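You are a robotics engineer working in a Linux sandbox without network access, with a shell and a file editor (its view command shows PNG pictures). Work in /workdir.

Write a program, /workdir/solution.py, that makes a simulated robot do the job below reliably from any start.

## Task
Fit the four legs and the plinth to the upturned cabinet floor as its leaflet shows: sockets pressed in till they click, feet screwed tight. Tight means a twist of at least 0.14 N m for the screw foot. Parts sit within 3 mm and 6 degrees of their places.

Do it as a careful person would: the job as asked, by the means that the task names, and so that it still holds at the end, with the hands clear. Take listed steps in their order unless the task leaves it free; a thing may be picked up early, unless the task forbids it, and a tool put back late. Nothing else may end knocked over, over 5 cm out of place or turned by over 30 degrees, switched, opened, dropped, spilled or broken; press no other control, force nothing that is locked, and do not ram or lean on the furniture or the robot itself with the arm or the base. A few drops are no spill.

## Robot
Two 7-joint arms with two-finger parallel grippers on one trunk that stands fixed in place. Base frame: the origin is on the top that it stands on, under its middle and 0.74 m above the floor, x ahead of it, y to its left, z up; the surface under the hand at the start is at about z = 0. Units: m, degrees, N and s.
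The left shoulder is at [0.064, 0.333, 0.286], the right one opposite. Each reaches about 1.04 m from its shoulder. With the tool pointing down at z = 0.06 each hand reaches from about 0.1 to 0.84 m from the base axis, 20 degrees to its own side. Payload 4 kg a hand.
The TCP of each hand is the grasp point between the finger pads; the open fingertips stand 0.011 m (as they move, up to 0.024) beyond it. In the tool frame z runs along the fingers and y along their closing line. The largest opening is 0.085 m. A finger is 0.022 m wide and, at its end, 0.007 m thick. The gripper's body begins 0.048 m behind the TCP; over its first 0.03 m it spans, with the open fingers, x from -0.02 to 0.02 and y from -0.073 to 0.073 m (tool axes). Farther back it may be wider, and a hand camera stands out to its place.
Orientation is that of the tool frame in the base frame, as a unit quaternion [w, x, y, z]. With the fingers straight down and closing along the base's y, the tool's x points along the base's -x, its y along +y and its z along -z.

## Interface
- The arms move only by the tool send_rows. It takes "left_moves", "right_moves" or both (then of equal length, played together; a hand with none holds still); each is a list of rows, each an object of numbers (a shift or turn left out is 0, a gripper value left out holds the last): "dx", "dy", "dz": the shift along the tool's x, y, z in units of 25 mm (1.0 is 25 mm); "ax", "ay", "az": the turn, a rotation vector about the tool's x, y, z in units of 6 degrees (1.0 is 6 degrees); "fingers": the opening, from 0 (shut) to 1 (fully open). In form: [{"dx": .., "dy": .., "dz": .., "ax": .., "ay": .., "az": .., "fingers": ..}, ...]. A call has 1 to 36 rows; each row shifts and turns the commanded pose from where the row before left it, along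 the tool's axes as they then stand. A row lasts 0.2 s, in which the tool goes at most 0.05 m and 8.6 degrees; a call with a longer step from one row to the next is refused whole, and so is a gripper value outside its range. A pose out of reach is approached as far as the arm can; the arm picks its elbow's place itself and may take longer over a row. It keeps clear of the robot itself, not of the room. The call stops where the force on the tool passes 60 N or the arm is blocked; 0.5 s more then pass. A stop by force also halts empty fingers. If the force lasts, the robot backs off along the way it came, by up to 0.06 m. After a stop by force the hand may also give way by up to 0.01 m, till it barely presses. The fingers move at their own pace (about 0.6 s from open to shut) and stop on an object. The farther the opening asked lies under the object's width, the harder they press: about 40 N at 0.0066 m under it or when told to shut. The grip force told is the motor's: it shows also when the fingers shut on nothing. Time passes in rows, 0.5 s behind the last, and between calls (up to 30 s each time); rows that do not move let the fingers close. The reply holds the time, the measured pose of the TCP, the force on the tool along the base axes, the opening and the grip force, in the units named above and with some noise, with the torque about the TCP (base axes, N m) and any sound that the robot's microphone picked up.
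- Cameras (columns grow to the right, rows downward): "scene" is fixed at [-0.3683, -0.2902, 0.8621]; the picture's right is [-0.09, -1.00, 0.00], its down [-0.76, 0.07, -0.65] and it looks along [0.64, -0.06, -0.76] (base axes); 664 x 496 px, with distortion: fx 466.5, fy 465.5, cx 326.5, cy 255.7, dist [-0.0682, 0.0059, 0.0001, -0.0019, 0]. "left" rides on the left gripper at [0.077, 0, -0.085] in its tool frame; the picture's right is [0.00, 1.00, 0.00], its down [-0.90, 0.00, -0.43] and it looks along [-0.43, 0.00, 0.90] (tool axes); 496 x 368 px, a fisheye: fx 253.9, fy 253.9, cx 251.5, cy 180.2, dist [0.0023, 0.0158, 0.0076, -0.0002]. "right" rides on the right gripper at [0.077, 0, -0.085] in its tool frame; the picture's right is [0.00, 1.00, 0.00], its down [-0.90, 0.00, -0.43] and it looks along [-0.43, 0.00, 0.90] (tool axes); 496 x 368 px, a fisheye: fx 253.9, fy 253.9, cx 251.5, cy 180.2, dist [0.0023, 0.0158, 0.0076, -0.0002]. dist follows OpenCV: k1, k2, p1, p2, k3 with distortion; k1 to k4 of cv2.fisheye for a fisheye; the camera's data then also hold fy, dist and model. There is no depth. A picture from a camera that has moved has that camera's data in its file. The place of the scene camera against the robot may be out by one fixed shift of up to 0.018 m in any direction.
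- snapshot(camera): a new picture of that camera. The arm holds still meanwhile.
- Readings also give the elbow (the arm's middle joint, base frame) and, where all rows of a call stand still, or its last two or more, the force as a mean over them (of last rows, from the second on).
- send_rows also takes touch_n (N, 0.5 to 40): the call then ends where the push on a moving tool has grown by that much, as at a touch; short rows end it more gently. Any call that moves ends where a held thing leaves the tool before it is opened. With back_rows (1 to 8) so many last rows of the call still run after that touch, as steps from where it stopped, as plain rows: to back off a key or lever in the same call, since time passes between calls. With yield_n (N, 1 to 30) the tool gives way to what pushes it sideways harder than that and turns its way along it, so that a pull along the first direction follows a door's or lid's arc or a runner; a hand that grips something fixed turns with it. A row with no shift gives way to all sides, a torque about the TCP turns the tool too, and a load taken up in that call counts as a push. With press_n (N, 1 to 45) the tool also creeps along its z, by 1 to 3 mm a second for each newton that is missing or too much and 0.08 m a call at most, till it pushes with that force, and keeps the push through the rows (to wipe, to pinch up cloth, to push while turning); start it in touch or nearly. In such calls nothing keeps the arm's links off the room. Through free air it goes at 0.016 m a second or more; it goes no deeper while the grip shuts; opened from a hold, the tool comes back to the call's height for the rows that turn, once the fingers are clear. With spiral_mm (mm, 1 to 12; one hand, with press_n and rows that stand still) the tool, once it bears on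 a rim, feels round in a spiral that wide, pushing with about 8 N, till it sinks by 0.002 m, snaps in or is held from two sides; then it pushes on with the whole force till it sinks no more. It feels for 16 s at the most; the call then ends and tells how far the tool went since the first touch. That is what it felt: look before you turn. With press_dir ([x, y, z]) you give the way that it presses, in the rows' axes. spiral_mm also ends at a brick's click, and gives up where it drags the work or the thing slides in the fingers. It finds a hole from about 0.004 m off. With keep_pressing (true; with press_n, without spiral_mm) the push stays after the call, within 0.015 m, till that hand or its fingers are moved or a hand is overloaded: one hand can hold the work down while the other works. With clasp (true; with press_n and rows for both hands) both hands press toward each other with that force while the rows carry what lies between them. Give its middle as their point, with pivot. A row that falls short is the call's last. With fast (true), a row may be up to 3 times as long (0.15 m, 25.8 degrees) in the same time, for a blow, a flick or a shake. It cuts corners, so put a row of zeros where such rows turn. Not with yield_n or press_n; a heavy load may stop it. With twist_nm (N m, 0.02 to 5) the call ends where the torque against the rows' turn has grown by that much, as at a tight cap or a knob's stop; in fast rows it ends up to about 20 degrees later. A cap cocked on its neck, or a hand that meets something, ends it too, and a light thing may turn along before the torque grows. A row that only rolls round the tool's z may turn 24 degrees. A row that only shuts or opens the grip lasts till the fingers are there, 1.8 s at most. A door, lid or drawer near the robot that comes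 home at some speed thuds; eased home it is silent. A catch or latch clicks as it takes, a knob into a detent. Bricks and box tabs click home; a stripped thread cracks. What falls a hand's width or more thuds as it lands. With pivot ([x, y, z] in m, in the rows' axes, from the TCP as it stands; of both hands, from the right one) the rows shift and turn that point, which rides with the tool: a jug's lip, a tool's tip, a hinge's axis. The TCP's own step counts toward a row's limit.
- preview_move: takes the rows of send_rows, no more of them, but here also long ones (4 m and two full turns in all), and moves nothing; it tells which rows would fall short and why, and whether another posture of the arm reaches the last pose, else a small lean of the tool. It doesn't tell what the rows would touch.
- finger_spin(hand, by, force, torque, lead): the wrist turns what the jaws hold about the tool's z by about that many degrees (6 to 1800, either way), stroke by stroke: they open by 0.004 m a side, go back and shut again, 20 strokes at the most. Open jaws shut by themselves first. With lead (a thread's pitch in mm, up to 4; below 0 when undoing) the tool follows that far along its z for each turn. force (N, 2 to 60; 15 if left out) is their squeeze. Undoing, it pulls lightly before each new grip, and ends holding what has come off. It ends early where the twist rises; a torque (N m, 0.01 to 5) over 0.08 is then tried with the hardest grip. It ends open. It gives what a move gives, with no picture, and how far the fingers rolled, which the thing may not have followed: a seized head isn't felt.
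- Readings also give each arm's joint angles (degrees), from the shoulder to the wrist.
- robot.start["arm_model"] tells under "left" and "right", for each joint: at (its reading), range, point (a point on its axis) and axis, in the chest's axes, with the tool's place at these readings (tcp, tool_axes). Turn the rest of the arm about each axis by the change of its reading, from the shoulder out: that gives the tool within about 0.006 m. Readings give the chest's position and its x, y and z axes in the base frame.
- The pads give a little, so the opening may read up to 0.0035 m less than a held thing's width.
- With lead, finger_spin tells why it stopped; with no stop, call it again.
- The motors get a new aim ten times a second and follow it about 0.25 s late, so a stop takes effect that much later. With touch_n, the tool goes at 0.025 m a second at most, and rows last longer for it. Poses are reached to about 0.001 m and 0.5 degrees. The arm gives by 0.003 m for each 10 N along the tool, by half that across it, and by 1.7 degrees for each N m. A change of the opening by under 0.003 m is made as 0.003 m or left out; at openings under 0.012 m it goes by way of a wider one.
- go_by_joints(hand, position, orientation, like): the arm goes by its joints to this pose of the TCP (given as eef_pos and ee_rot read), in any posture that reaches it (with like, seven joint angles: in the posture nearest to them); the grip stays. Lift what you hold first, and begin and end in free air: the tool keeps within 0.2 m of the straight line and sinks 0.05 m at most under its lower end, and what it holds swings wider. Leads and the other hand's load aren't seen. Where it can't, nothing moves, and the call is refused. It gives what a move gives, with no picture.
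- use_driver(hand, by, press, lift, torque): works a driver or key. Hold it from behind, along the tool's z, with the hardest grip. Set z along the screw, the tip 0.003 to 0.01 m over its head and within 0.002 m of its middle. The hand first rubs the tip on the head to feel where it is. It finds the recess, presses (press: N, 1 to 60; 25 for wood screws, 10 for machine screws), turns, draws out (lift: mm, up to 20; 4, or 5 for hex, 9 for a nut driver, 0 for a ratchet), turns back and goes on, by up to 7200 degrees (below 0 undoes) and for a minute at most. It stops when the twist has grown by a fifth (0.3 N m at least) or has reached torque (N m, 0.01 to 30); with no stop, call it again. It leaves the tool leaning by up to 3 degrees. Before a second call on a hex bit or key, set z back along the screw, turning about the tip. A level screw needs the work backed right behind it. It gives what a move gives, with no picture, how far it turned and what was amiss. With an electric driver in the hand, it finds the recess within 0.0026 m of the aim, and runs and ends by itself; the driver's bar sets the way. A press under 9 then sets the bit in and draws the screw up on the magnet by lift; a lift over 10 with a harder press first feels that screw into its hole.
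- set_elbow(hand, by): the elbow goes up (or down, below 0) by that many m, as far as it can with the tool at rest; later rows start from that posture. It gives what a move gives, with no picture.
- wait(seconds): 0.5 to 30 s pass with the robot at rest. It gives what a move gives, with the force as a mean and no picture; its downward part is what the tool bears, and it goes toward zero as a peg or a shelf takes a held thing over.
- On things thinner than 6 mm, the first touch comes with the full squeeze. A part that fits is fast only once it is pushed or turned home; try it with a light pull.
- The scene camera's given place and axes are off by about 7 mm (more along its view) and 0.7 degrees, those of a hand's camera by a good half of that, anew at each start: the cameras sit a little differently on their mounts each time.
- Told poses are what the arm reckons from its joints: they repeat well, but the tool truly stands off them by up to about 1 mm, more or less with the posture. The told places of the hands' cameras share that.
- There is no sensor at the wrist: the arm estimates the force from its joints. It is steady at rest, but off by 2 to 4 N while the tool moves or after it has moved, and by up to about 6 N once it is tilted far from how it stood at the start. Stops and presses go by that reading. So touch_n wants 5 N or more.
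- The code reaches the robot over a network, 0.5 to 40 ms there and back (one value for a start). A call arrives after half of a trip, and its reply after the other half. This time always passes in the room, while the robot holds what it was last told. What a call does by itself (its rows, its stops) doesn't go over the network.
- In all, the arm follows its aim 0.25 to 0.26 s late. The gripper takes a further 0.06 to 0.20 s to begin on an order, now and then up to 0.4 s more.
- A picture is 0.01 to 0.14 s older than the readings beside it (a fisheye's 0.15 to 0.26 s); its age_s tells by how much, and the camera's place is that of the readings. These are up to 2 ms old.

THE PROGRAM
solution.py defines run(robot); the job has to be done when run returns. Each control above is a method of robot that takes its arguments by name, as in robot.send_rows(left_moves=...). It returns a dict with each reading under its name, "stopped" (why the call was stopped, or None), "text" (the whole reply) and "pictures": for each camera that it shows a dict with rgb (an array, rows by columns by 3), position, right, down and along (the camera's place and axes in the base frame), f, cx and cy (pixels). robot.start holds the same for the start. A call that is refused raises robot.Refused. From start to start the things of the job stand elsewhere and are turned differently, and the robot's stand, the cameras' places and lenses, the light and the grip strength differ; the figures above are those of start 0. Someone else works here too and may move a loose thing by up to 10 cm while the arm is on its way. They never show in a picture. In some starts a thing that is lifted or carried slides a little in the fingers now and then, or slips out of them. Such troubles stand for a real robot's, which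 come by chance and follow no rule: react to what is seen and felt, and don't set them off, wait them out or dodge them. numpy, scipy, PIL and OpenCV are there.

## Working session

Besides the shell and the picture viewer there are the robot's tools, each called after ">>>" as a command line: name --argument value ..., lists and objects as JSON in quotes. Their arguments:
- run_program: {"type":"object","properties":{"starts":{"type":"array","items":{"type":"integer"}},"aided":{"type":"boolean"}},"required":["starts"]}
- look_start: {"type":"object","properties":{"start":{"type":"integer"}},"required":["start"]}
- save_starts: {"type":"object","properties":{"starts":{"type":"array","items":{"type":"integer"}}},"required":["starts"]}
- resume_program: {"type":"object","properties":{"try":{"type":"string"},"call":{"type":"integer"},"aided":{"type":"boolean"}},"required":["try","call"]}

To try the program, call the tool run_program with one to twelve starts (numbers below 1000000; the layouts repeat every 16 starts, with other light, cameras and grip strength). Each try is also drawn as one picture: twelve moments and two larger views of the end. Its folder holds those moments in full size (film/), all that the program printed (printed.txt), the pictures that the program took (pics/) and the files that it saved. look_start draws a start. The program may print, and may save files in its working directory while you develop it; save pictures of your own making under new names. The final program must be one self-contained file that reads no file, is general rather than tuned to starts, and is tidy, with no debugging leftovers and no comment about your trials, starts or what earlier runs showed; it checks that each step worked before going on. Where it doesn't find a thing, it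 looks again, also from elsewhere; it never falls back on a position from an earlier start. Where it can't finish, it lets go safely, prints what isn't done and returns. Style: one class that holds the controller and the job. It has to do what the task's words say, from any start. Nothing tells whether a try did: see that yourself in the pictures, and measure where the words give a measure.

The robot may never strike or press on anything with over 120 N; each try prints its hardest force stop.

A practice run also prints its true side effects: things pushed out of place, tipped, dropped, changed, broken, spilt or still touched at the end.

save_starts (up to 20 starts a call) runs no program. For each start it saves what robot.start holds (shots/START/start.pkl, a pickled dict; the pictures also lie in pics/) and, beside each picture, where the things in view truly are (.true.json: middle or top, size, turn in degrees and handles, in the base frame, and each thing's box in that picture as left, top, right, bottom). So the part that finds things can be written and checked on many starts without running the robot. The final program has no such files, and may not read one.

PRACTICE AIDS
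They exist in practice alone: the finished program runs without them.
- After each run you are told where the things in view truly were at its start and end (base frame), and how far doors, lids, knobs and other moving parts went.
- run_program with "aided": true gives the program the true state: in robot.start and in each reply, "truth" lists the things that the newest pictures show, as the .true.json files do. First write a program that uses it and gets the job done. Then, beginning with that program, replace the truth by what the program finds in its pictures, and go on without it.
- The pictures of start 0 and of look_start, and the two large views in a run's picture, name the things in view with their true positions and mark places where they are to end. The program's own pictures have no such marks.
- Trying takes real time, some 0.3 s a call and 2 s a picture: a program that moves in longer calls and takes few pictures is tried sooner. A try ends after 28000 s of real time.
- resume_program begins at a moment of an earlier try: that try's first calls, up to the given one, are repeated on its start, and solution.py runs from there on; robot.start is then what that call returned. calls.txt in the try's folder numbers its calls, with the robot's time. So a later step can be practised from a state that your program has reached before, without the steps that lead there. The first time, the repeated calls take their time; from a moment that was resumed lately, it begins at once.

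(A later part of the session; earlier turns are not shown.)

```bash
cd /workdir && cat src/00_head.py src/10_vision.py
```

```text
"""Fit four legs and a plinth to an upturned cabinet floor.

The leaflet's order is kept: sockets, tubes, plinth, feet. Every part is found and measured
with a hand camera by fitting its known shape to the pictures, also while it is held.
Poses are 4 x 4 matrices in the robot's base frame; lengths are in m and angles in degrees.
"""
import itertools
from collections import namedtuple
from contextlib import suppress
from functools import lru_cache, partial
from types import SimpleNamespace

import cv2
import numpy as np
from scipy import ndimage
from scipy.optimize import least_squares
from scipy.spatial.transform import Rotation

X, Y, Z = np.eye(3)

# ---------------------------------------------------------------------------------- shapes

Prism = namedtuple("Prism", "x y half_x half_y z0 z1 corner taper")


def block(size_x, size_y, z0, z1, corner=0.0, x=0.0, y=0.0, taper=1.0):
    """An upright prism with rounded corners, given in mm; taper scales its lower end."""
    return Prism(*(np.array([x, y, size_x / 2, size_y / 2, z0, z1, corner]) / 1000), taper)


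def rod(diameter, z0, z1, **place):
    return block(diameter, diameter, z0, z1, diameter / 2, **place)


# A part's origin is the middle of its lower end, as it stands when fitted.
SOLIDS = {
    "socket": (rod(7.3, 0, 10, x=-18), rod(7.3, 0, 10, x=18), block(55.8, 49.8, 10, 14.5, 8),
               block(35.3, 35.3, 14.5, 37.6)),
    "tube": (block(21.6, 21.6, 0, 20.5), rod(31.8, 20.5, 85)),
    "foot": (rod(19.2, 0, 25), rod(35.8, 25, 32.3), rod(52, 32.3, 37.2, taper=0.69),
             rod(53.9, 37.2, 47)),
    "plinth": (block(359.6, 11.6, 0, 74.6), *(rod(41.8, 36.5, 49.7, x=x, y=46) for x in (-135, 135)),
               *(block(23.4, 21.4, 36.5, 49.7, x=x, y=16.5) for x in (-135, 135))),
}
OPENINGS = {
    "socket": (block(23, 23, 18, 37.6),),
    "tube": (rod(20, 60, 85),),
    "foot": (),
    "plinth": tuple(rod(33.3, 36.5, 49.7, x=x, y=46) for x in (-135, 135)),
}
# Turns about its axis after which a part fits just as well.
SYMMETRY = {"socket": 180, "tube": 90, "foot": 15, "plinth": 360}
# Ways to pinch a part, in mm: at which height, how far the fingertips reach past that point,
# across which width and with how much spare opening; then a toll for the less good ways.
PINCHES = {
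    "socket": ((31, 14, 35.3, 18, 0), (31, 11, 35.3, 18, 2), (34, 12, 35.3, 18, 3),
               (31, 8, 35.3, 18, 5), (32, 10, 35.3, 9, 9), (12.3, 8, 49.8, 16, 20)),
    "tube": ((62, 16, 31.8, 18, 0), (62, 9, 31.8, 18, 4), (46, 9, 31.8, 18, 6),
             (74, 12, 31.8, 18, 5), (58, 6, 31.8, 10, 12)),
    "foot": ((42, 14, 53.9, 18, 0), (42, 8, 53.9, 18, 4), (42, 8, 53.9, 9, 9),
             (12, 8, 19.2, 18, 20)),
    "plinth": ((60, 16, 11.6, 26, 0), (64, 12, 11.6, 16, 6)),
}
# The hand's best lean against a part's axis: at it, the camera sees the end that goes in.
BEST_LEAN = {"socket": 0, "tube": -20, "foot": 0, "plinth": 0}
# Where a part is held while its place is looked at: direction, distance and height; a toll.
HOVERS = ((0, 0.05, 0, 0), (35, 0.055, 0, 3), (-35, 0.055, 0, 3), (0, 0.035, 0.025, 5),
          (0, 0.035, 0.06, 9))
PLINTH_HOVERS = ((0, 0.0, 0.0, 0), (0, 0.0, 0.02, 5))
# How far a part's axis is from upright when it lies on its side.
LYING = {"socket": 107, "tube": 90, "foot": 68, "plinth": 0}

# The panel's frame lies on the table under its middle: x along it, y from front to back.
MAT_TOP, PANEL_TOP = 0.009, 0.027
MAT_COLOUR = (0.96, 1.058, 0.982)
LEGS = np.array([[0.135, -0.045], [-0.135, -0.045], [0.135, 0.070], [-0.135, 0.070]])
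# The height of a part's origin once it is put in, and how far it goes in to get there.
SEAT = {"socket": 0.017, "tube": 0.035, "plinth": 0.027, "foot": 0.1085}
ENTRY = {"socket": 0.010, "tube": 0.020, "plinth": 0.0565, "foot": 0.0115}
# The push (N) that takes a part home, and the twist (N m) to which a foot is tightened.
PUSH, TWIST = {"socket": 45.0, "tube": 15.0, "plinth": 10.0, "foot": 12.0}, 0.25
THREAD_LENGTH, THREAD_PITCH = 0.012, 0.003
# The middles of the lower ends of the plinth's rings, and how far it is tipped to put them on.
RINGS = np.array([[0.135, 0.046, 0.0365], [-0.135, 0.046, 0.0365]])
RING_RADIUS, RING_TIP = 0.01665, 20
STEPS = [(kind, leg) for kind in SEAT for leg in ((0,) if kind == "plinth" else (1, 0, 3, 2))]
HOLES = np.array([[x + side, y, PANEL_TOP] for x, y in LEGS for side in (-0.018, 0.018)])
KIT = (block(900, 330, -50, 9, y=45), block(360, 220, 9, 27),
       *(block(34, 34, 9, 35, x=x, y=-5) for x in (-331, -245, 245, 331)),
       *(block(62, 26, 9, 21, x=x, y=-87) for x in (-331, -245, 245, 331)),
       *(block(40, 40, 9, 24, x=x, y=y) for x in (-413, 413) for y in (-85, -10)),
       *(block(30, 7, 9, 22, x=x, y=y) for x in (-60, 60) for y in (123, 149)))
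LEAFLET = (block(560, 30, -10, 335),)
LEAFLET_FOOT, LEAFLET_LEAN = (0.0, 0.228, 0.0), -34.0
TABLE = (block(4000, 4000, -100, 0),)
LOOSE_LAYER = (block(4000, 4000, -100, 88),)
TRUNK = (rod(98, 0, 58), rod(80, 58, 88), block(200, 62, 86, 108, x=-22),
         block(70, 36, 108, 300, x=-15), block(110, 36, 300, 900, x=-35),
         *(rod(96, 0, 160, x=60, y=y) for y in (-330, 330)),
         *(rod(124, 160, 340, x=60, y=y) for y in (-330, 330)))

# -------------------------------------------------------------------------------- geometry


def turn(axis, degrees):
    """Rotation(s) about an axis, as poses."""
    vectors = np.radians(np.asarray(degrees, float))[..., None] * np.asarray(axis, float)
    poses = np.tile(np.eye(4), vectors.shape[:-1] + (1, 1))
    poses[..., :3, :3] = Rotation.from_rotvec(vectors.reshape(-1, 3)).as_matrix().reshape(
        vectors.shape + (3,))
    return poses


def shift(vector):
    """Translation(s), as poses."""
    vector = np.asarray(vector, float)
    poses = np.tile(np.eye(4), vector.shape[:-1] + (1, 1))
    poses[..., :3, 3] = vector
    return poses


def nudge(step):
    """The pose of a shift (m) followed by a rotation vector (rad)."""
    return shift(step[:3]) @ turn(step[3:6], np.degrees(1.0))


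def carry(poses, points):
    """Points (M, 3) as seen through pose(s)."""
    return points @ np.swapaxes(poses[..., :3, :3], -1, -2) + poses[..., None, :3, 3]


def combine(*factors):
    """All products of one pose out of each factor."""
    poses = np.eye(4)[None]
    for factor in factors:
        poses = (poses[:, None] @ np.reshape(factor, (1, -1, 4, 4))).reshape(-1, 4, 4)
    return poses


def norm(vectors):
    return np.linalg.norm(vectors, axis=-1)


def unit(vectors):
    return vectors / (norm(vectors)[..., None] + 1e-12)


def angle(a, b):
    return np.degrees(np.arccos(np.clip((unit(a) * unit(b)).sum(-1), -1, 1)))


def turn_between(a, b):
    """The angle between the orientations of poses."""
    trace = (a[..., :3, :3] * b[..., :3, :3]).sum((-1, -2))
    return np.degrees(np.arccos(np.clip((trace - 1) / 2, -1, 1)))


def wrap(degrees):
    return (degrees + 180) % 360 - 180


inverse = np.linalg.inv
POINTING_DOWN = turn(Y, 180)


def distance_to(bodies, points, limit=0.1):
    """Signed distance of points from the nearest of the bodies (pose, prisms), up to limit."""
    flat = points.reshape(-1, 3)
    nearest = np.full(len(flat), limit)
    for pose, prisms in bodies:
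        local = (flat - pose[:3, 3]) @ pose[:3, :3]
        low, high = bounds(prisms)
        close = np.flatnonzero(((local > low - limit) & (local < high + limit)).all(1))
        if not len(close):
            continue
        x, y, z = local[close].T
        for p in prisms:
            dx = abs(x - p.x) - p.half_x + p.corner
            dy = abs(y - p.y) - p.half_y + p.corner
            side = (np.hypot(np.maximum(dx, 0), np.maximum(dy, 0))
                    + np.minimum(np.maximum(dx, dy), 0) - p.corner)
            end = np.maximum(p.z0 - z, z - p.z1)
            gap = (np.hypot(np.maximum(side, 0), np.maximum(end, 0))
                   + np.minimum(np.maximum(side, end), 0))
            nearest[close] = np.minimum(nearest[close], gap)
    return nearest.reshape(points.shape[:-1])


def bounds(prisms):
    p = Prism(*np.transpose(prisms))
    return (np.min([p.x - p.half_x, p.y - p.half_y, p.z0], axis=1),
            np.max([p.x + p.half_x, p.y + p.half_y, p.z1], axis=1))


@lru_cache(None)
def rims(prism):
    """The lower and the upper outline of a prism, counter-clockwise."""
    count = 1 if prism.corner == 0 else 4 if prism.corner < 0.009 else 8
    arc = np.radians((np.arange(4 * count) + 0.5) * 90 / count)
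    ray = np.c_[np.cos(arc), np.sin(arc)]
    outline = np.sign(ray) * [prism.half_x - prism.corner, prism.half_y - prism.corner]
    outline += ray * prism.corner * (1 + 0.2 / count ** 2)
    return tuple(np.c_[outline * scale + [prism.x, prism.y], np.full(len(arc), z)]
                 for scale, z in ((prism.taper, prism.z0), (1.0, prism.z1)))


@lru_cache(None)
def faces(prism):
    """Outward normals and offsets of a prism's sides, then of its bottom and its top."""
    low, high = rims(prism)
    sides = unit(np.cross(np.roll(high, -1, 0) - high, high - low))
    return np.r_[sides, [-Z, Z]], np.r_[(sides * high).sum(1), -prism.z0, prism.z1]


@lru_cache(None)
def edges(kind, spacing=0.002):
    """Points on a part's edges, with each edge's direction and its two faces' normals."""
    rows = []
    for prism in SOLIDS[kind] + OPENINGS[kind]:
        low, high = rims(prism)
        sides = faces(prism)[0][:-2]
        for i, side in enumerate(sides):
            lines = [(high[i], high[(i + 1) % len(sides)], Z, Z)]
            if prism in SOLIDS[kind]:
                lines = [lines[0][:2] + (side, Z), (low[i], low[(i + 1) % len(sides)], side, -Z),
                         (low[i], high[i], side, sides[i - 1])]
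            for start, end, first, second in lines:
                count = int(np.clip(round(norm(end - start) / spacing), 1, 40))
                rows += [(start + (end - start) * (k + 0.5) / count, unit(end - start), first,
                          second) for k in range(count)]
    return tuple(np.transpose(rows, (1, 0, 2)))


@lru_cache(None)
def corners(kind):
    return np.vstack([rim for prism in SOLIDS[kind] for rim in rims(prism)])


@lru_cache(None)
def filling(kind, spacing):
    """A grid of points that fills a part."""
    low, high = bounds(SOLIDS[kind])
    axes = [np.linspace(a + 0.001, b - 0.001, int((b - a) / spacing) + 2)
            for a, b in zip(low, high)]
    points = np.stack(np.meshgrid(*axes), -1).reshape(-1, 3)
    return points[distance_to([(np.eye(4), SOLIDS[kind])], points) < 0]


def fingertip(opening):
    """How far the fingertips stand beyond the TCP: they swing forward as they shut."""
    return np.sqrt(0.0575 ** 2 - (opening / 2 - 0.0055) ** 2) - 0.033


@lru_cache(64)
def hand_spheres(opening):
    """Spheres (x, y, z, radius) that cover the hand, in the tool frame."""
    tip, pad = fingertip(opening) * 1000, opening * 500
    spheres = [(0, 0, z, 44) for z in (-108, -140, -175, -210, -245, -275)]
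    spheres += [(84, 0, -97, 26), (55, 0, -112, 18), (-40, 0, -100, 27), (0, 0, -68, 22)]
    spheres += [(60, y, -145, 27) for y in (-28, 0, 28)]
    for side in (-1, 1):
        spheres += [(x, side * (pad + 3.5), tip - z, 3.6)
                    for x in (-7.5, 0, 7.5) for z in (3.5, 9, 15, 21, 27, 34)]
        spheres += [(x, side * (pad + 8), tip - z, 6) for x in (-3, 3) for z in (13, 22, 31)]
        spheres += [(x, side * (pad + y), tip - 49, 13) for x in (-7, 7) for y in (9, 20)]
        spheres += [(x, side * y, z, 14) for x in (-7, 7)
                    for y, z in ((pad / 2 + 16, tip / 2 - 58), (pad / 2 + 39, tip / 2 - 64),
                                 (pad / 5 + 50, -85), (25, -72))]
    return np.array(spheres) / 1000


def hand_gap(tools, opening, bodies):
    """The least gap, up to 0.01 m, between the bodies and the hand at each tool pose."""
    spheres = hand_spheres(opening)
    gaps = np.full(tools.shape[:-2], 0.01)
    for group in (spheres[spheres[:, 3] < 0.015], spheres[spheres[:, 3] >= 0.015]):
        reach = distance_to(bodies, carry(tools, group[:, :3]), group[:, 3].max() + 0.01)
        gaps = np.minimum(gaps, (reach - group[:, 3]).min(-1))
    return gaps


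@lru_cache(None)
def grips(kind):
    """Tool poses in a part's frame, by symmetric turn and by way of holding; each way's data."""
    ways = []
    step = {"socket": 90, "plinth": 180}.get(kind, 15)
    spins, leans = np.arange(0, SYMMETRY[kind], step), np.arange(-180, 180, 10)
    for height, past, width, spare, toll in np.divide(PINCHES[kind], [1000, 1000, 1000, 1000, 1]):
        poses = combine(shift(height * Z), turn(Z, spins), POINTING_DOWN, turn(Y, leans),
                        shift((past - fingertip(width)) * Z))
        off_best = np.tile(abs(wrap(leans - BEST_LEAN[kind])), len(spins))
        tolls = toll + off_best / 6 + 8 * (off_best > 0) * (BEST_LEAN[kind] == 0)
        free = hand_gap(poses, width + 0.004, [(np.eye(4), SOLIDS[kind])]) > 0.0008
        ways += [(pose, width, width + spare, cost) for pose, cost in zip(poses[free], tolls[free])]
    poses, width, opening, toll = map(np.array, zip(*ways))
    return SimpleNamespace(poses=alike(kind)[:, None] @ poses, width=width, opening=opening,
                           toll=toll)


def alike(kind):
    return turn(Z, np.arange(0, 360, SYMMETRY[kind]))


def aloft(tools, bottom=np.inf, height=0.112):
    """Tool poses raised till the hand, and a load with that lowest point, clear all loose parts."""
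    spheres = hand_spheres(0.06)
    lowest = (carry(tools, spheres[:, :3])[..., 2] - spheres[:, 3]).min(-1) - 0.005
    return shift(np.maximum(height - np.minimum(lowest, bottom), 0.02)[..., None] * Z) @ tools


def backed(tools, distance=0.045):
    return tools @ shift(-distance * Z)


def tipped(degrees):
    """The plinth's turn about the lower edge of its rings' holes that lies away from the board."""
    edge = RINGS.mean(0) + RING_RADIUS * Y
    return shift(edge) @ turn(X, -degrees) @ shift(-edge)


def top_of(kind, pose):
    return carry(pose, bounds(SOLIDS[kind])[1][None] * Z)[0]


def middle_of(kind, poses):
    return carry(poses, np.mean(bounds(SOLIDS[kind]), 0)[None])[..., 0, :]


def lowest_point(kind, poses):
    return carry(poses, corners(kind))[..., 2].min(-1)


# ------------------------------------------------------------------------------------- arm


def arm_chain(model, joints):
    """Tool poses, and points and directions of the joint axes, for postures (N, 7)."""
    pose = np.tile(shift(model.chest), (len(joints), 1, 1))
    points, axes = [], []
    for point, axis, change in zip(model.points, model.axes, (joints - model.at).T):
        points.append(pose[:, :3, :3] @ point + pose[:, :3, 3])
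        axes.append(pose[:, :3, :3] @ axis)
        pose = pose @ (shift(point) @ turn(axis, change) @ shift(-point))
    return pose @ model.tool, np.stack(points, 1), np.stack(axes, 1)


def arm_settle(model, joints, goals, steps=4):
    """Postures that reach the goals with the least joint motion, and which of them are valid."""
    for step in range(steps + 1):
        tools, points, axes = arm_chain(model, joints)
        error = np.c_[goals[:, :3, 3] - tools[:, :3, 3],
                      np.cross(tools[:, :3, :3], goals[:, :3, :3], axis=1).sum(2) / 2]
        if step < steps:
            rates = np.concatenate([np.cross(axes, tools[:, None, :3, 3] - points), axes], 2)
            pull = np.linalg.solve(np.swapaxes(rates, 1, 2) @ rates + 1e-5 * np.eye(6),
                                   error[..., None])
            joints = joints + np.degrees(rates @ pull)[..., 0]
    within = ((joints > model.low) & (joints < model.high)).all(1)
    return joints, within & (norm(error) < 0.001)


def arm_postures(model, goals, swivels=(0, -30, 30, -60, 60)):
    """Rough elbow-up postures for the goals, and the goal that each one belongs to."""
    straight, points, axes = (a[0] for a in arm_chain(model, np.zeros((1, 7))))
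    upper, lower = points[3, 2] - points[1, 2], points[5, 2] - points[3, 2]
    index, swivel, flip = (a.ravel() for a in np.meshgrid(np.arange(len(goals)), swivels, (1, -1)))
    reach = (goals[index, :3, 3] - goals[index, :3, 2] * (straight[2, 3] - points[5, 2])
             - [*points[0, :2], points[1, 2]])
    bend = np.arccos(np.clip((norm(reach) ** 2 - upper ** 2 - lower ** 2) / (2 * upper * lower),
                             -1, 1))
    out, across = lower * np.sin(bend) * [np.cos(np.radians(swivel)), np.sin(np.radians(swivel))]
    ahead = np.sqrt(np.maximum(norm(reach[:, :2]) ** 2 - across ** 2, 0))
    heading = np.degrees(np.arctan2(reach[:, 1], reach[:, 0]) - np.arctan2(across, ahead))
    lean = np.degrees(np.arctan2(ahead, reach[:, 2])
                      - np.arctan2(out, upper + lower * np.cos(bend)))
    forearm = turn(Z, heading) @ turn(Y, lean) @ turn(Z, swivel) @ turn(Y, np.degrees(bend))
    wrist = np.swapaxes(forearm, 1, 2)[:, :3, :3] @ goals[index, :3, :3] @ straight[:3, :3].T
    joints = np.c_[heading, lean, swivel, np.degrees(np.c_[
        bend, np.arctan2(flip * wrist[:, 1, 2], flip * wrist[:, 0, 2]),
        flip * np.arccos(np.clip(wrist[:, 2, 2], -1, 1)),
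        np.arctan2(flip * wrist[:, 2, 1], -flip * wrist[:, 2, 0])])]
    joints = wrap(joints * np.sign(axes[:, 1] + axes[:, 2]))
    within = ((joints > model.low) & (joints < model.high)).all(1)
    return joints[within], index[within]


def arm_spheres(model, joints, opening):
    """Tool poses, and centres (N, M, 3) and radii of spheres that cover the hand and the arm."""
    tools, points, _ = arm_chain(model, joints)
    hand = hand_spheres(opening)
    links = [points[:, a] + (points[:, b] - points[:, a]) * share
             for a, b, shares in ((1, 3, (0.45, 0.6, 0.75, 0.9, 1)),
                                  (3, 5, (0.2, 0.4, 0.6, 0.8, 1))) for share in shares]
    centres = np.concatenate([carry(tools, hand[:, :3]), np.stack(links, 1)], 1)
    return tools, centres, np.r_[hand[:, 3], np.full(5, 0.075), np.full(5, 0.062)]


# -------------------------------------------------------------------------------- pictures

VOXEL = 0.004
GOOD_FIT = 0.6


def camera_pose(picture):
    pose = shift(picture["position"])
    pose[:3, :3] = np.transpose([picture["right"], picture["down"], picture["along"]])
    return pose


def project(view, points):
    """Pixel coordinates of points; those behind the camera fall outside the picture."""
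    x, y, z = np.moveaxis((points - view.pose[:3, 3]) @ view.pose[:3, :3], -1, 0)
    lens, k = view.lens, view.lens["dist"]
    off_axis = np.hypot(x, y) + 1e-9
    if lens["model"] == "fisheye":
        radius = np.minimum(np.arctan2(off_axis, z), 1.5)
        radius = radius * np.polyval([k[3], k[2], k[1], k[0], 1], radius ** 2)
    else:
        radius = np.minimum(off_axis / np.maximum(z, 1e-6), 1.5)
        radius = radius * np.polyval([k[4], k[1], k[0], 1], radius ** 2)
    return np.stack([lens["cx"] + lens["f"] * radius * x / off_axis,
                     lens["cy"] + lens["fy"] * radius * y / off_axis], -1)


def sight_lines(view, pixels):
    """Unit directions in the base frame through pixels (N, 2) of a hand camera."""
    lens, k = view.lens, view.lens["dist"]
    flat = (pixels - [lens["cx"], lens["cy"]]) / [lens["f"], lens["fy"]]
    off_axis = norm(flat)
    for _ in range(8):
        off_axis = norm(flat) / np.polyval([k[3], k[2], k[1], k[0], 1], off_axis ** 2)
    return np.c_[unit(flat) * np.sin(off_axis)[:, None], np.cos(off_axis)] @ view.pose[:3, :3].T


def sample(image, pixels):
    """An image's values at pixel coordinates, 0 outside it."""
    flat = pixels.reshape(-1, 2).astype(np.float32)
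    grid = np.resize(flat, (len(flat) // 1024 + 1, 1024, 2))
    values = cv2.remap(image, grid, None, cv2.INTER_LINEAR).reshape(-1, *image.shape[2:])
    return values[:len(flat)].reshape(pixels.shape[:-1] + image.shape[2:])


def paint(mask, view, pose, prisms, value=1):
    """Fill the outline of a body into a mask."""
    for prism in prisms:
        low, high = rims(prism)
        cuts = np.linspace(0, 1, int((prism.z1 - prism.z0) / 0.06) + 2)
        for a, b in zip(cuts, cuts[1:]):
            pixels = project(view, carry(pose, np.r_[low + (high - low) * a,
                                                     low + (high - low) * b]))
            if (norm(pixels - [view.lens["cx"], view.lens["cy"]]) < 1.35 * view.lens["f"]).any():
                hull = cv2.convexHull(np.round(pixels * 16).astype(np.int32))
                cv2.fillConvexPoly(mask, hull, value, shift=4)
    return mask


def unhidden(view, centres, radii):
    """Where a hand camera's picture is not covered by the spheres or by the lens rim."""
    mask = np.zeros(view.rgb.shape[:2], np.uint8)
    cv2.circle(mask, (int(view.lens["cx"]), int(view.lens["cy"])), int(1.05 * view.lens["f"]), 1,
               -1)
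    arc = np.linspace(0, 2 * np.pi, 12, endpoint=False)[:, None]
    for centre, radius in zip(centres, radii):
        line = centre - view.pose[:3, 3]
        if norm(line) > 1.5 * radius and angle(line, view.pose[:3, 2]) < 80:
            across = unit(np.cross(line, view.pose[:3, 0]))
            ring = across * np.cos(arc) + np.cross(unit(line), across) * np.sin(arc)
            pixels = project(view, centre + ring * (1.04 * radius + 0.0005))
            cv2.fillConvexPoly(mask, cv2.convexHull(np.round(pixels).astype(np.int32)), 0)
    return mask


def find_kit(views, cell=0.01):
    """The kit's rough pose, from its green mat with the white panel on it, and the match."""
    xs, ys = np.arange(-0.3, 1.2, cell), np.arange(-1.1, 1.1, cell)
    ground = np.stack(np.meshgrid(xs, ys, [0.015]), -1)[:, :, 0]
    total, count = np.zeros(ground.shape[:2] + (2,)), np.zeros(ground.shape[:2])
    for view in views:
        pixels = project(view, ground)
        seen = sample(view.free, pixels) > 0
        rgb = sample(cv2.GaussianBlur(view.rgb, (0, 0), 1.5), pixels) + 10
        green = rgb @ [-1, 2, -1] / rgb.sum(-1)
        white = rgb.min(-1) / np.median(rgb.min(-1)[seen])
        total[seen] += np.c_[np.clip((green[seen] - np.median(green[seen])) / 0.06, -0.3, 1),
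                             np.clip((white[seen] - 1) / 0.5, -0.3, 1)]
        count += seen
    evidence = (total / np.maximum(count, 1)[..., None]).astype(np.float32)
    window = np.stack(np.meshgrid(*[np.arange(-56, 57) * cell] * 2, [0.0]), -1)[:, :, 0]
    best = (0.0, None)
    for heading in range(0, 360, 2):
        x, y, _ = np.moveaxis(window @ turn(Z, heading)[:3, :3], -1, 0)
        panel = (abs(x) < 0.18) & (abs(y) < 0.11)
        mat = (abs(x) < 0.45) & (abs(y - 0.045) < 0.165) & ~panel
        around = (abs(x) < 0.5) & (abs(y - 0.045) < 0.215) & ~mat
        kernels = mat / mat.sum() - around / around.sum(), (panel / panel.sum() - mat / mat.sum())
        score = sum(cv2.filter2D(evidence[..., i], -1, kernel, borderType=cv2.BORDER_CONSTANT)
                    for i, kernel in enumerate(kernels))
        row, column = np.unravel_index(score.argmax(), score.shape)
        if score.max() > best[0]:
            best = score.max(), shift([xs[column], ys[row], 0]) @ turn(Z, heading)
    return best[1], best[0]


def find_holes(view):
    """Pixel centres of the small dark spots on a white ground."""
    blue = view.rgb[..., 2]
    ground = cv2.medianBlur(blue.astype(np.uint8), 31).astype(np.float32) + 1
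    shade = cv2.GaussianBlur(blue, (0, 0), 0.7) / ground
    labels, _ = ndimage.label(shade < 0.75)
    found, white = [], np.percentile(blue, 95)
    for number, box in enumerate(ndimage.find_objects(labels), 1):
        wide = tuple(slice(s.start - 4, s.stop + 4) for s in box)
        sizes = [s.stop - s.start for s in box]
        if (not 3 <= min(sizes) <= max(sizes) <= 24 or min(s.start for s in wide) < 0
                or wide[0].stop > blue.shape[0] or wide[1].stop > blue.shape[1]):
            continue
        spot = ndimage.binary_dilation(labels[wide] == number, iterations=2)
        around = view.rgb[wide][~spot].mean(0)
        if (view.free[wide].all() and shade[wide][~spot].min() > 0.8 and shade[wide].min() < 0.62
                and around.min() > 0.8 * around.max() and around.min() > 0.45 * white):
            weight = np.clip((0.9 - shade[wide]) / 0.35, 0, 1) * spot
            row, column = ndimage.center_of_mass(weight)
            found.append((wide[1].start + column, wide[0].start + row))
    return np.reshape(found, (-1, 2))


def at_height(view, pixels, height):
    lines = sight_lines(view, pixels)
    return view.pose[:3, 3] + lines * ((height - view.pose[2, 3]) / lines[:, 2:])


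def match_holes(view, panel, tolerance):
    """The numbers and the pixels of the panel's holes that a picture shows."""
    pixels = find_holes(view)
    if not len(pixels):
        return np.zeros(0, int), pixels
    gaps = norm(carry(panel, HOLES)[:, None] - at_height(view, pixels, panel[2, 3] + PANEL_TOP))
    numbers = np.flatnonzero(gaps.min(1) < tolerance)
    return numbers, pixels[gaps.argmin(1)[numbers]]


def find_panel(view, rough):
    """The panel's pose from its holes, either way round near a rough pose; None if unsure."""
    spots = at_height(view, find_holes(view), PANEL_TOP)
    best = (6, None)
    for (a, b), (i, j) in itertools.product(itertools.permutations(spots, 2),
                                            itertools.combinations(range(8), 2)):
        span, known = b - a, HOLES[j] - HOLES[i]
        if norm(known) < 0.2 or abs(norm(span) - norm(known)) > 0.015:
            continue
        pose = turn(Z, np.degrees(np.arctan2(span[1], span[0]) - np.arctan2(known[1], known[0])))
        pose[:3, 3] = (a + b) / 2 - pose[:3, :3] @ (HOLES[i] + HOLES[j]) / 2
        gaps = norm(carry(pose, HOLES)[:, None] - spots).min(1)
        score = (gaps < 0.009).sum() + 1 / (1 + 1000 * gaps.mean())
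        if score > best[0] and norm(pose[:3, 3] - rough[:3, 3]) < 0.07:
            best = score, pose
    return best[1]


def right_way_round(views, panel):
    """The holes lie nearer to the panel's back edge than to its front, which tells the two apart."""
    ways = panel, panel @ shift(Y * (LEGS[0, 1] + LEGS[2, 1])) @ turn(Z, 180)
    strip = np.array([[x, y, PANEL_TOP] for x in np.linspace(-0.1, 0.1, 9) for y in (-0.1, -0.092)])

    def whiteness(way):
        pixels = [project(view, carry(way, strip)) for view in views]
        return np.median(np.concatenate([sample(view.rgb[..., 2], where)[sample(view.free, where) > 0]
                                         for view, where in zip(views, pixels)]))

    return max(ways, key=whiteness)


def seen_from(view, mount):
    """The same picture with another place of the camera on the hand."""
    return SimpleNamespace(**{**vars(view), "pose": view.tool @ mount})


def calibrate(views, mount, panel):
    """The camera's place on the hand and the panel's pose that best explain the holes seen."""
    def apply(step):
        return mount @ nudge(step), panel @ nudge(np.r_[step[6:9], 0, 0, step[9]])

    def misses(step):
        new_mount, new_panel = apply(step)
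        return np.concatenate(
            [(project(seen_from(view, new_mount), carry(new_panel, HOLES[numbers])) - pixels).ravel()
             for view, (numbers, pixels) in zip(views, matches)]
            + [step[:6] / [0.02, 0.02, 0.02, 0.04, 0.04, 0.04], [step[8] / 0.001]])

    step = np.zeros(10)
    for tolerance in (0.017, 0.008, 0.003):
        matches = [match_holes(seen_from(view, apply(step)[0]), apply(step)[1], tolerance)
                   for view in views]
        step = least_squares(misses, step, x_scale=0.001, loss="cauchy").x
    count = sum(len(numbers) for numbers, _ in matches)
    return (*apply(step), count, np.sqrt(np.mean(misses(step) ** 2)))
```

```bash
cd /workdir && cat src/15_parts.py
```

```text
def colour_balance(views, kit):
    """The camera's gains for red, green and blue, from how it shows the mat."""
    spots = carry(kit, np.array([[x, y, MAT_TOP] for x in np.arange(-0.43, 0.44, 0.02)
                                 for y in (0.05, 0.08, 0.11, 0.16, 0.19) if abs(x) > 0.2]))
    colours = []
    for view in views:
        pixels = project(view, spots)
        colours.append(sample(view.rgb, pixels)[sample(view.free, pixels) > 0] + 1)
    colours = np.vstack(colours)
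    return np.median(colours / colours.mean(1, keepdims=True), 0) / MAT_COLOUR


def develop(view, balance):
    """Add a picture's tones, and how much each pixel looks like a dark or a grey part."""
    red, green, blue = np.moveaxis(view.rgb / np.float32(balance), -1, 0)
    light = (red + green + blue) / 3
    orange, greenish = (cv2.GaussianBlur(tint, (0, 0), 0.9)
                        for tint in (red - blue, green - (red + blue) / 2))
    tint = np.maximum(orange / 0.31, greenish / 0.085)
    ground = (tint > 0.7 * light + 10) & (view.free > 0)
    level = np.percentile(light[ground], 60) if ground.sum() > 2000 else 150.0
    light = cv2.GaussianBlur(light, (0, 0), 0.6) / level
    white = light + 1.5 * np.minimum(orange / level, 0)
    view.parts = np.clip(np.minimum(1.35 - 1.6 * tint / level, (1.15 - white) / 0.3),
                         0, 1).astype(np.float32)
    view.brown = np.clip(np.minimum((orange / (light * level + 10) - 0.37) / 0.12, (1.1 - light) / 0.2),
                         0, 1).astype(np.float32)
    view.tones = np.dstack([light, orange / level * 0.5, greenish / level * 1.5]).astype(np.float32)
    return view


def likeness(view, kind, pixels):
    """How much the picture looks like a part of that kind at the pixels (0 to 1)."""
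    like = sample(view.parts, pixels)
    return np.maximum(like, sample(view.brown, pixels)) if kind == "plinth" else like


def crossings(origin, points, pose, prisms, shrink):
    """Where sight lines first enter the prisms, as a share of the way to the points."""
    start = (origin - pose[:3, 3]) @ pose[:3, :3]
    ways = (points - origin) @ pose[:3, :3]
    first = np.full(len(points), np.inf)
    for prism in prisms:
        normals, offsets = faces(prism)
        rates = ways @ normals.T + 1e-12
        shares = (offsets - shrink - normals @ start) / rates
        enter = np.where(rates < 0, shares, -np.inf).max(1)
        leave = np.where(rates > 0, shares, np.inf).min(1)
        first = np.where((enter < leave) & (leave > 0), np.minimum(first, enter), first)
    return first


def in_the_way(view, kind, pose, bodies):
    """Those prisms of the bodies that may hide some of a part at the pose."""
    lines = carry(pose, filling(kind, 0.02)) - view.pose[:3, 3]
    ways = view.pose[:3, 3] + lines * np.linspace(0.3, 1.0, 12)[:, None, None]
    return [(place, (prism,)) for place, prisms in bodies
            if distance_to([(place, prisms)], ways, 0.03).min() < 0.025 for prism in prisms
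            if distance_to([(place, (prism,))], ways, 0.03).min() < 0.025]


def visible_edges(view, kind, pose, bodies):
    """Edge points that a view shows: their places, directions, sides and if they are outline."""
    points, directions, first, second = edges(kind)
    eye = carry(inverse(pose), view.pose[None, :3, 3])[0]
    facing = [((eye - points) * normal).sum(1) > 0 for normal in (first, second)]
    contour = facing[0] != facing[1]
    crease = facing[0] & facing[1] & ((first * second).sum(1) < 0.85)
    opening = facing[0] & ((first * second).sum(1) > 0.9999)
    index = np.flatnonzero(contour | crease | opening)
    hit = crossings(eye, points[index], np.eye(4), SOLIDS[kind], 0.0002)
    clear = hit > 1
    world = carry(pose, points[index])
    for place, prisms in bodies:
        clear &= crossings(view.pose[:3, 3], world, place, prisms, -0.0003) > 0.995
    outline = (contour[index] & np.isinf(hit))[clear]
    index = index[clear]
    return points[index], directions[index], (first + second)[index], outline


def seek_edges(view, kind, pose, bodies, reach):
    """Search the picture across each edge point, up to reach pixels to either side."""
    points, directions, sides, outline = visible_edges(view, kind, pose, bodies)
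    pixels, ahead, beside = project(view, carry(pose, np.stack(
        [points, points + 0.0005 * directions, points + 0.0005 * sides])))
    along = ahead - pixels
    across = unit(along[:, ::-1] * [1, -1])
    across *= np.sign(((beside - pixels) * across).sum(1) + 1e-9)[:, None]
    steps = np.arange(-reach - 1.5, reach + 1.6, 0.5)
    lines = pixels[:, None] + across[:, None] * steps[:, None]
    tones = sum(sample(view.tones, lines + unit(along)[:, None] * aside) for aside in (-1, 0, 1)) / 3
    rise = tones[:, 3:] - tones[:, :-3]
    strength = norm(rise) / (0.25 + tones[..., :1].mean(1) / 3)
    inward = rise[..., 0] + 2 * (rise[..., 1] + rise[..., 2]) < 0
    strength[outline[:, None] & inward & (kind != "plinth")] *= 0.2
    steps = steps[:-3] + 0.75
    before, here, after = strength[:, :-2], strength[:, 1:-1], strength[:, 2:]
    merit = np.sqrt(here) * np.exp(-(steps[1:-1] / reach) ** 2) * ((here >= before) & (here > after))
    rows, best = np.arange(len(points)), merit.argmax(1)
    before, here, after = before[rows, best], here[rows, best], after[rows, best]
    offset = steps[best + 1] + np.clip(0.25 * (after - before) / (2 * here - before - after + 1e-9),
                                       -0.5, 0.5)
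    usable = sample(view.free, lines[:, [0, len(steps) // 2, -1]]).all(1) & (norm(along) > 0.1)
    weight = np.clip((here - 0.04) / 0.2, 0, 1) * (merit.max(1) > 0)
    weight *= np.where(outline, 1.0, 0.5) * np.minimum(norm(along) * 2, 1)
    inside, outside = likeness(view, kind, pixels + across * np.array([-2.0, 2.5])[:, None, None])
    return SimpleNamespace(**{name: values[usable] for name, values in dict(
        points=points, across=across, found=pixels + across * offset[:, None], offset=offset,
        weight=weight, outline=outline, contrast=inside - 0.5 * outside,
        sharp=here > 0.07).items()})


def agreement(match):
    """How well each edge point meets an edge, once a small shift of the whole view is taken out."""
    weighted = match.across * match.weight[:, None]
    slip = np.linalg.solve(weighted.T @ match.across + 4 * np.eye(2), weighted.T @ match.offset)
    return match.sharp * np.exp(-(match.offset - match.across @ slip) ** 2)


def fit_shape(kind, pose, views, bodies=(), slack=(0.01,) * 3 + (10,) * 3, reaches=(6, 4, 2.5, 2)):
    """Refine a part's pose on its edges in the views, and tell how well it then fits (0 to 1).

    slack says how far the given pose may be off, along and about the part's own axes.
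    """
    middle = shift(np.mean(bounds(SOLIDS[kind]), 0))
    given, stiffness = pose @ middle, 1 / np.r_[slack[:3], np.radians(slack[3:])]
    hiders = [in_the_way(view, kind, pose, bodies) for view in views]
    trials = middle @ np.stack([nudge(step) for step in np.eye(7, 6) * 1e-4]) @ inverse(middle)
    for reach in (*reaches, None):
        matches = [seek_edges(view, kind, pose, near, reach or 2)
                   for view, near in zip(views, hiders)]
        for _ in range(3 if reach else 0):
            drift = inverse(given) @ pose @ middle
            rates = [np.diag(stiffness)]
            misses = [np.r_[drift[:3, 3], Rotation.from_matrix(drift[:3, :3]).as_rotvec()] * stiffness]
            for view, match in zip(views, matches):
                gaps = ((project(view, carry(pose @ trials, match.points)) - match.found)
                        * match.across).sum(-1)
                trust = np.sqrt(match.weight) / (1 + (gaps[6] / (0.4 * reach)) ** 2)
                rates.append((gaps[:6] - gaps[6]).T / 1e-4 * trust[:, None])
                misses.append(gaps[6] * trust)
            step = np.linalg.lstsq(np.vstack(rates), -np.concatenate(misses), rcond=None)[0]
            pose = pose @ middle @ nudge(step) @ inverse(middle)
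    if sum(match.outline.sum() for match in matches) < 12:
        return pose, 0.0
    agreed = np.concatenate([agreement(match) for match in matches])
    outline, contrast = (np.concatenate([getattr(match, name) for match in matches])
                         for name in ("outline", "contrast"))
    return pose, (np.average(agreed, weights=np.where(outline, 1, 0.4))
                  * np.clip(contrast, 0, 1)[outline].mean() ** 0.3)


def sweep(kind, pose, changes, views, bodies):
    """Of many poses near a given one, that whose outline best divides part from ground."""
    poses, merit = pose @ changes, np.zeros(len(changes))
    for view in views:
        points, directions, sides, outline = visible_edges(
            view, kind, pose, in_the_way(view, kind, pose, bodies))
        across = unit(np.cross(directions, points - carry(inverse(pose), view.pose[None, :3, 3])))
        across *= np.sign((across * sides).sum(1))[:, None]
        picked = np.flatnonzero(outline)[::outline.sum() // 70 + 1]
        for side in (-1, 1):
            pixels = project(view, carry(poses, (points + side * 0.0025 * across)[picked]))
            merit -= side * ((likeness(view, kind, pixels) - 0.5) * sample(view.free, pixels)).sum(1)
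    return poses[merit.argmax()]


def carve(views, points, known, layer="parts"):
    """Which points look like a part from every side, leaving aside the known bodies."""
    yes, no = np.zeros((2, len(points)))
    for view in views:
        hidden = np.zeros_like(view.free)
        for pose, prisms in known:
            paint(hidden, view, pose, prisms)
        hidden = cv2.dilate(hidden, np.ones((3, 3), np.uint8))
        verdict = np.where(getattr(view, layer) > 0.5, 1 - hidden, 2).astype(np.uint8) * view.free
        index = np.flatnonzero((no < 3) & (norm(points - view.pose[:3, 3]) < 0.5))
        column, row = np.round(project(view, points[index])).astype(int).T
        inside = (column >= 0) & (column < verdict.shape[1]) & (row >= 0) & (row < verdict.shape[0])
        votes = verdict[row[inside], column[inside]]
        yes[index[inside]] += votes == 1
        no[index[inside]] += votes == 2
    return (yes >= 2) & (no < 3) & (no <= 0.25 * yes)


@lru_cache(None)
def attitudes(kind):
    """Orientations about its middle that cover all the ways in which a part can lie."""
    poses = [turn(Z, heading) @ turn(Y, tilt) for tilt in range(0, 181, 15) for heading in
             np.linspace(0, 360, int(20 * np.sin(np.radians(tilt))) + 1, endpoint=False)]
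    spins = np.arange(0, 180, 22.5) if kind == "socket" else [0]
    return combine(poses, turn(Z, spins), shift(-np.mean(bounds(SOLIDS[kind]), 0)))


def guesses(kind, solid, origin, count):
    """Poses in which a part fills much of a voxel solid, the best and distinct ones first."""
    depth = ndimage.distance_transform_edt(solid) - ndimage.distance_transform_edt(~solid)
    field = ndimage.gaussian_filter(np.clip(depth, -3, 1), 0.8)
    slopes = np.stack(np.gradient(ndimage.gaussian_filter(np.clip(depth, -6, 2), 1.0)), -1)
    cells = np.argwhere(solid)
    thickness = ndimage.gaussian_filter(solid.astype(float), 3)
    seed = np.unravel_index(thickness.argmax(), solid.shape)
    places = np.tile(cells[norm(cells - seed) < 9].mean(0), (len(attitudes(kind)), 1))
    clouds = carry(attitudes(kind), filling(kind, 0.008)) / VOXEL
    for _ in range(8):
        index = tuple(np.moveaxis(np.clip(np.round(clouds + places[:, None]).astype(int), 0,
                                          np.array(solid.shape) - 1), -1, 0))
        places += 3 * slopes[index].mean(1)
    poses = shift(origin + places * VOXEL) @ attitudes(kind)
    merit, upright = field[index].mean(1), poses[:, 2, 2] > 0.999
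    standing = poses[(merit + 9 * upright).argmax()].copy()
    standing[2, 3] = min(standing[2, 3], MAT_TOP) if standing[2, 3] < 0.025 else standing[2, 3]
    chosen = list(standing @ turn(Z, np.arange(0, 180, 22.5) if kind == "socket" else [0]))
    merit[angle(poses[:, :3, 2], Z) < 10] = -np.inf
    for _ in range(count):
        chosen.append(poses[merit.argmax()])
        similar = angle(poses[:, :3, 2], chosen[-1][:3, 2]) < 28
        if kind == "socket":
            similar &= abs(poses[:, :3, 0] @ chosen[-1][:3, 0]) > 0.85
        merit[similar] = -np.inf
    return chosen


def best_views(views, point, count):
    """Near and clear views of a point, from different sides."""
    if not views:
        return []
    lines = np.array([view.pose[:3, 3] - point for view in views])
    patch = point + np.r_[np.eye(3), -np.eye(3)] * 0.025
    merit = np.array([sample(view.free, project(view, patch)).mean() ** 2 for view in views])
    merit = merit / norm(lines) ** 2 * (norm(lines) < 0.5)
    chosen = []
    while len(chosen) < count and merit.max() > 0:
        chosen.append(merit.argmax())
        merit *= np.clip(angle(lines, lines[chosen[-1]]) / 30, 0.3, 1)
        merit[chosen[-1]] = 0
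    return [views[i] for i in chosen]


def fit_turned(kind, pose, views, bodies, **options):
    """Like fit_shape, but also trying the turns about its axis that are easily mixed up."""
    fits = [fit_shape(kind, pose, views, bodies, **options)]
    for spin in {"socket": (90,), "tube": (22.5, 45, 67.5)}.get(kind, ()):
        fits.append(fit_shape(kind, fits[0][0] @ turn(Z, spin), views, bodies,
                              **{**options, "reaches": (4, 2.5, 2)}))
    return max(fits, key=lambda fit: fit[1])


def identify(starts, views, bodies, rounds):
    """The best fit (kind, pose, fit) from rough guesses; a poor one is shaken and fitted anew."""
    random, best = np.random.default_rng(0), (None, None, 0.0)
    for _ in range(rounds):
        fits = []
        for kind, guess in starts:
            near = best_views(views, middle_of(kind, guess), 4)
            if near:
                fits.append((kind, near, *fit_shape(kind, guess, near, bodies,
                                                    reaches=(9, 6, 4, 2.5, 2))))
        fits.sort(key=lambda fit: -fit[3])
        ranks = [fit[0] for fit in fits]
        best = max([best] + [(kind, *fit_turned(kind, pose, near, bodies))
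                             for i, (kind, near, pose, _) in enumerate(fits)
                             if i < 2 or ranks.index(kind) == i], key=lambda fit: fit[2])
        if best[2] > GOOD_FIT + 0.1:
            break
        starts = [(kind, shaken(kind, pose, random)) for kind, _, pose, _ in fits[:5] * 4]
    return best


def shaken(kind, pose, random):
    middle = shift(np.mean(bounds(SOLIDS[kind]), 0))
    return pose @ middle @ nudge(random.normal(0, [0.002] * 3 + [0.25] * 3)) @ inverse(middle)


def find_parts(views, frame, low, high, known, fixtures, kinds, tries=4):
    """New parts (kind, pose, fit) in a box of the frame, and places where others may stand."""
    grid = np.stack(np.meshgrid(*map(np.arange, low, high, [VOXEL] * 3), indexing="ij"), -1)
    points = carry(frame, grid.reshape(-1, 3))
    alive = np.flatnonzero(carve(views, points, known))
    alive = alive[distance_to(fixtures + known, points[alive]) > 0]
    found, suspects = [], []
    while True:
        solid = np.zeros(grid.shape[:3], bool)
        solid.flat[alive] = True
        labels, _ = ndimage.label(ndimage.binary_opening(solid, np.ones((3, 3, 2))))
        sizes = np.bincount(labels.ravel())[1:] * VOXEL ** 3
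        if sizes.max(initial=0) < 1.2e-5:
            return found, suspects
        cells = np.argwhere(labels == sizes.argmax() + 1)
        first, last = np.maximum(cells.min(0) - 8, 0), cells.max(0) + 9
        piece = ndimage.binary_dilation((labels == sizes.argmax() + 1)[tuple(map(slice, first, last))],
                                        iterations=4, mask=solid[tuple(map(slice, first, last))])
        bodies = known + [(pose, SOLIDS[kind]) for kind, pose, _ in found]
        starts = [(kind, frame @ guess) for kind in kinds for guess in
                  guesses(kind, np.pad(piece, 4), grid[tuple(first)] - 4 * VOXEL, tries)]
        kind, pose, quality = identify(starts, views, fixtures + bodies, rounds=tries // 4)
        before = len(alive)
        if quality > GOOD_FIT:
            body = (pose, SOLIDS[kind])
            alive = alive[distance_to([body], points[alive]) > 0.006]
        if len(alive) < before - 100:
            found.append((kind, pose, quality))
            alive = alive[carve(views, points[alive], bodies + [body])]
        else:
            alive = np.setdiff1d(alive, np.ravel_multi_index(cells.T, solid.shape))
            if cells[:, 2].min() < 6:
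                suspects.append(carry(frame, grid[tuple(cells.T)]).mean(0) * [1, 1, 0] + 0.03 * Z)


def something_new(view, point, bodies):
    """Whether a picture shows, near a point, something like a part that no known body explains."""
    known = np.zeros_like(view.free)
    for pose, prisms in bodies:
        paint(known, view, pose, prisms)
    odd = (view.parts > 0.8) & (view.free > cv2.dilate(known, np.ones((11, 11), np.uint8)))
    rows, columns = np.nonzero(ndimage.binary_opening(odd, np.ones((13, 13))))
    places = at_height(view, np.c_[columns, rows], 0.03)
    return (norm((places - point)[:, :2]) < 0.1).sum() > 300


def find_plinth(views, frame, low, high, known):
    """The plinth's pose from its brown board, and the fit; the pose is None if it isn't seen."""
    grid = np.stack(np.meshgrid(*map(np.arange, low, high, [0.006] * 3), indexing="ij"), -1)
    points = carry(frame, grid.reshape(-1, 3))
    labels, _ = ndimage.label(carve(views, points, (), "brown").reshape(grid.shape[:3]))
    clouds = [points[labels.ravel() == number]
              for number in np.flatnonzero(np.bincount(labels.ravel())[1:] > 200) + 1]
    clouds.sort(key=lambda cloud: norm(np.sqrt(np.linalg.eigvalsh(np.cov(cloud.T)))
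                                       - [0.005, 0.02, 0.1]))
    fits = [(None, 0.0)]
    for cloud in clouds[:3]:
        along = unit(np.linalg.svd(cloud - cloud.mean(0), full_matrices=False)[2][0] * [1, 1, 0])
        line = turn(Z, np.degrees(np.arctan2(along[1], along[0])))
        middle = line[:3, :3] @ np.mean(np.percentile(cloud @ line[:3, :3], [2, 98], axis=0), 0)
        ends = middle + np.outer([-0.15, 0.15], along)
        near = list({id(view): view for end in ends for view in best_views(views, end, 3)}.values())
        changes = combine(turn(Z, np.arange(-7, 7.1, 1)), shift(np.outer(np.arange(-6, 7), 0.008 * X)),
                          shift(np.outer(np.arange(-7, 8), 0.003 * Y)))
        for guess in combine(shift([[*middle[:2], z] for z in (MAT_TOP, PANEL_TOP)]) @ line,
                             turn(Z, [0, 180])):
            guess = sweep("plinth", guess, changes, near, known)
            fits.append(fit_shape("plinth", guess, near, known, (0.02, 0.01, 3e-4, 0.1, 0.1, 3)))
        if max(quality for _, quality in fits) > GOOD_FIT:
            break
    return max(fits, key=lambda fit: fit[1])
```

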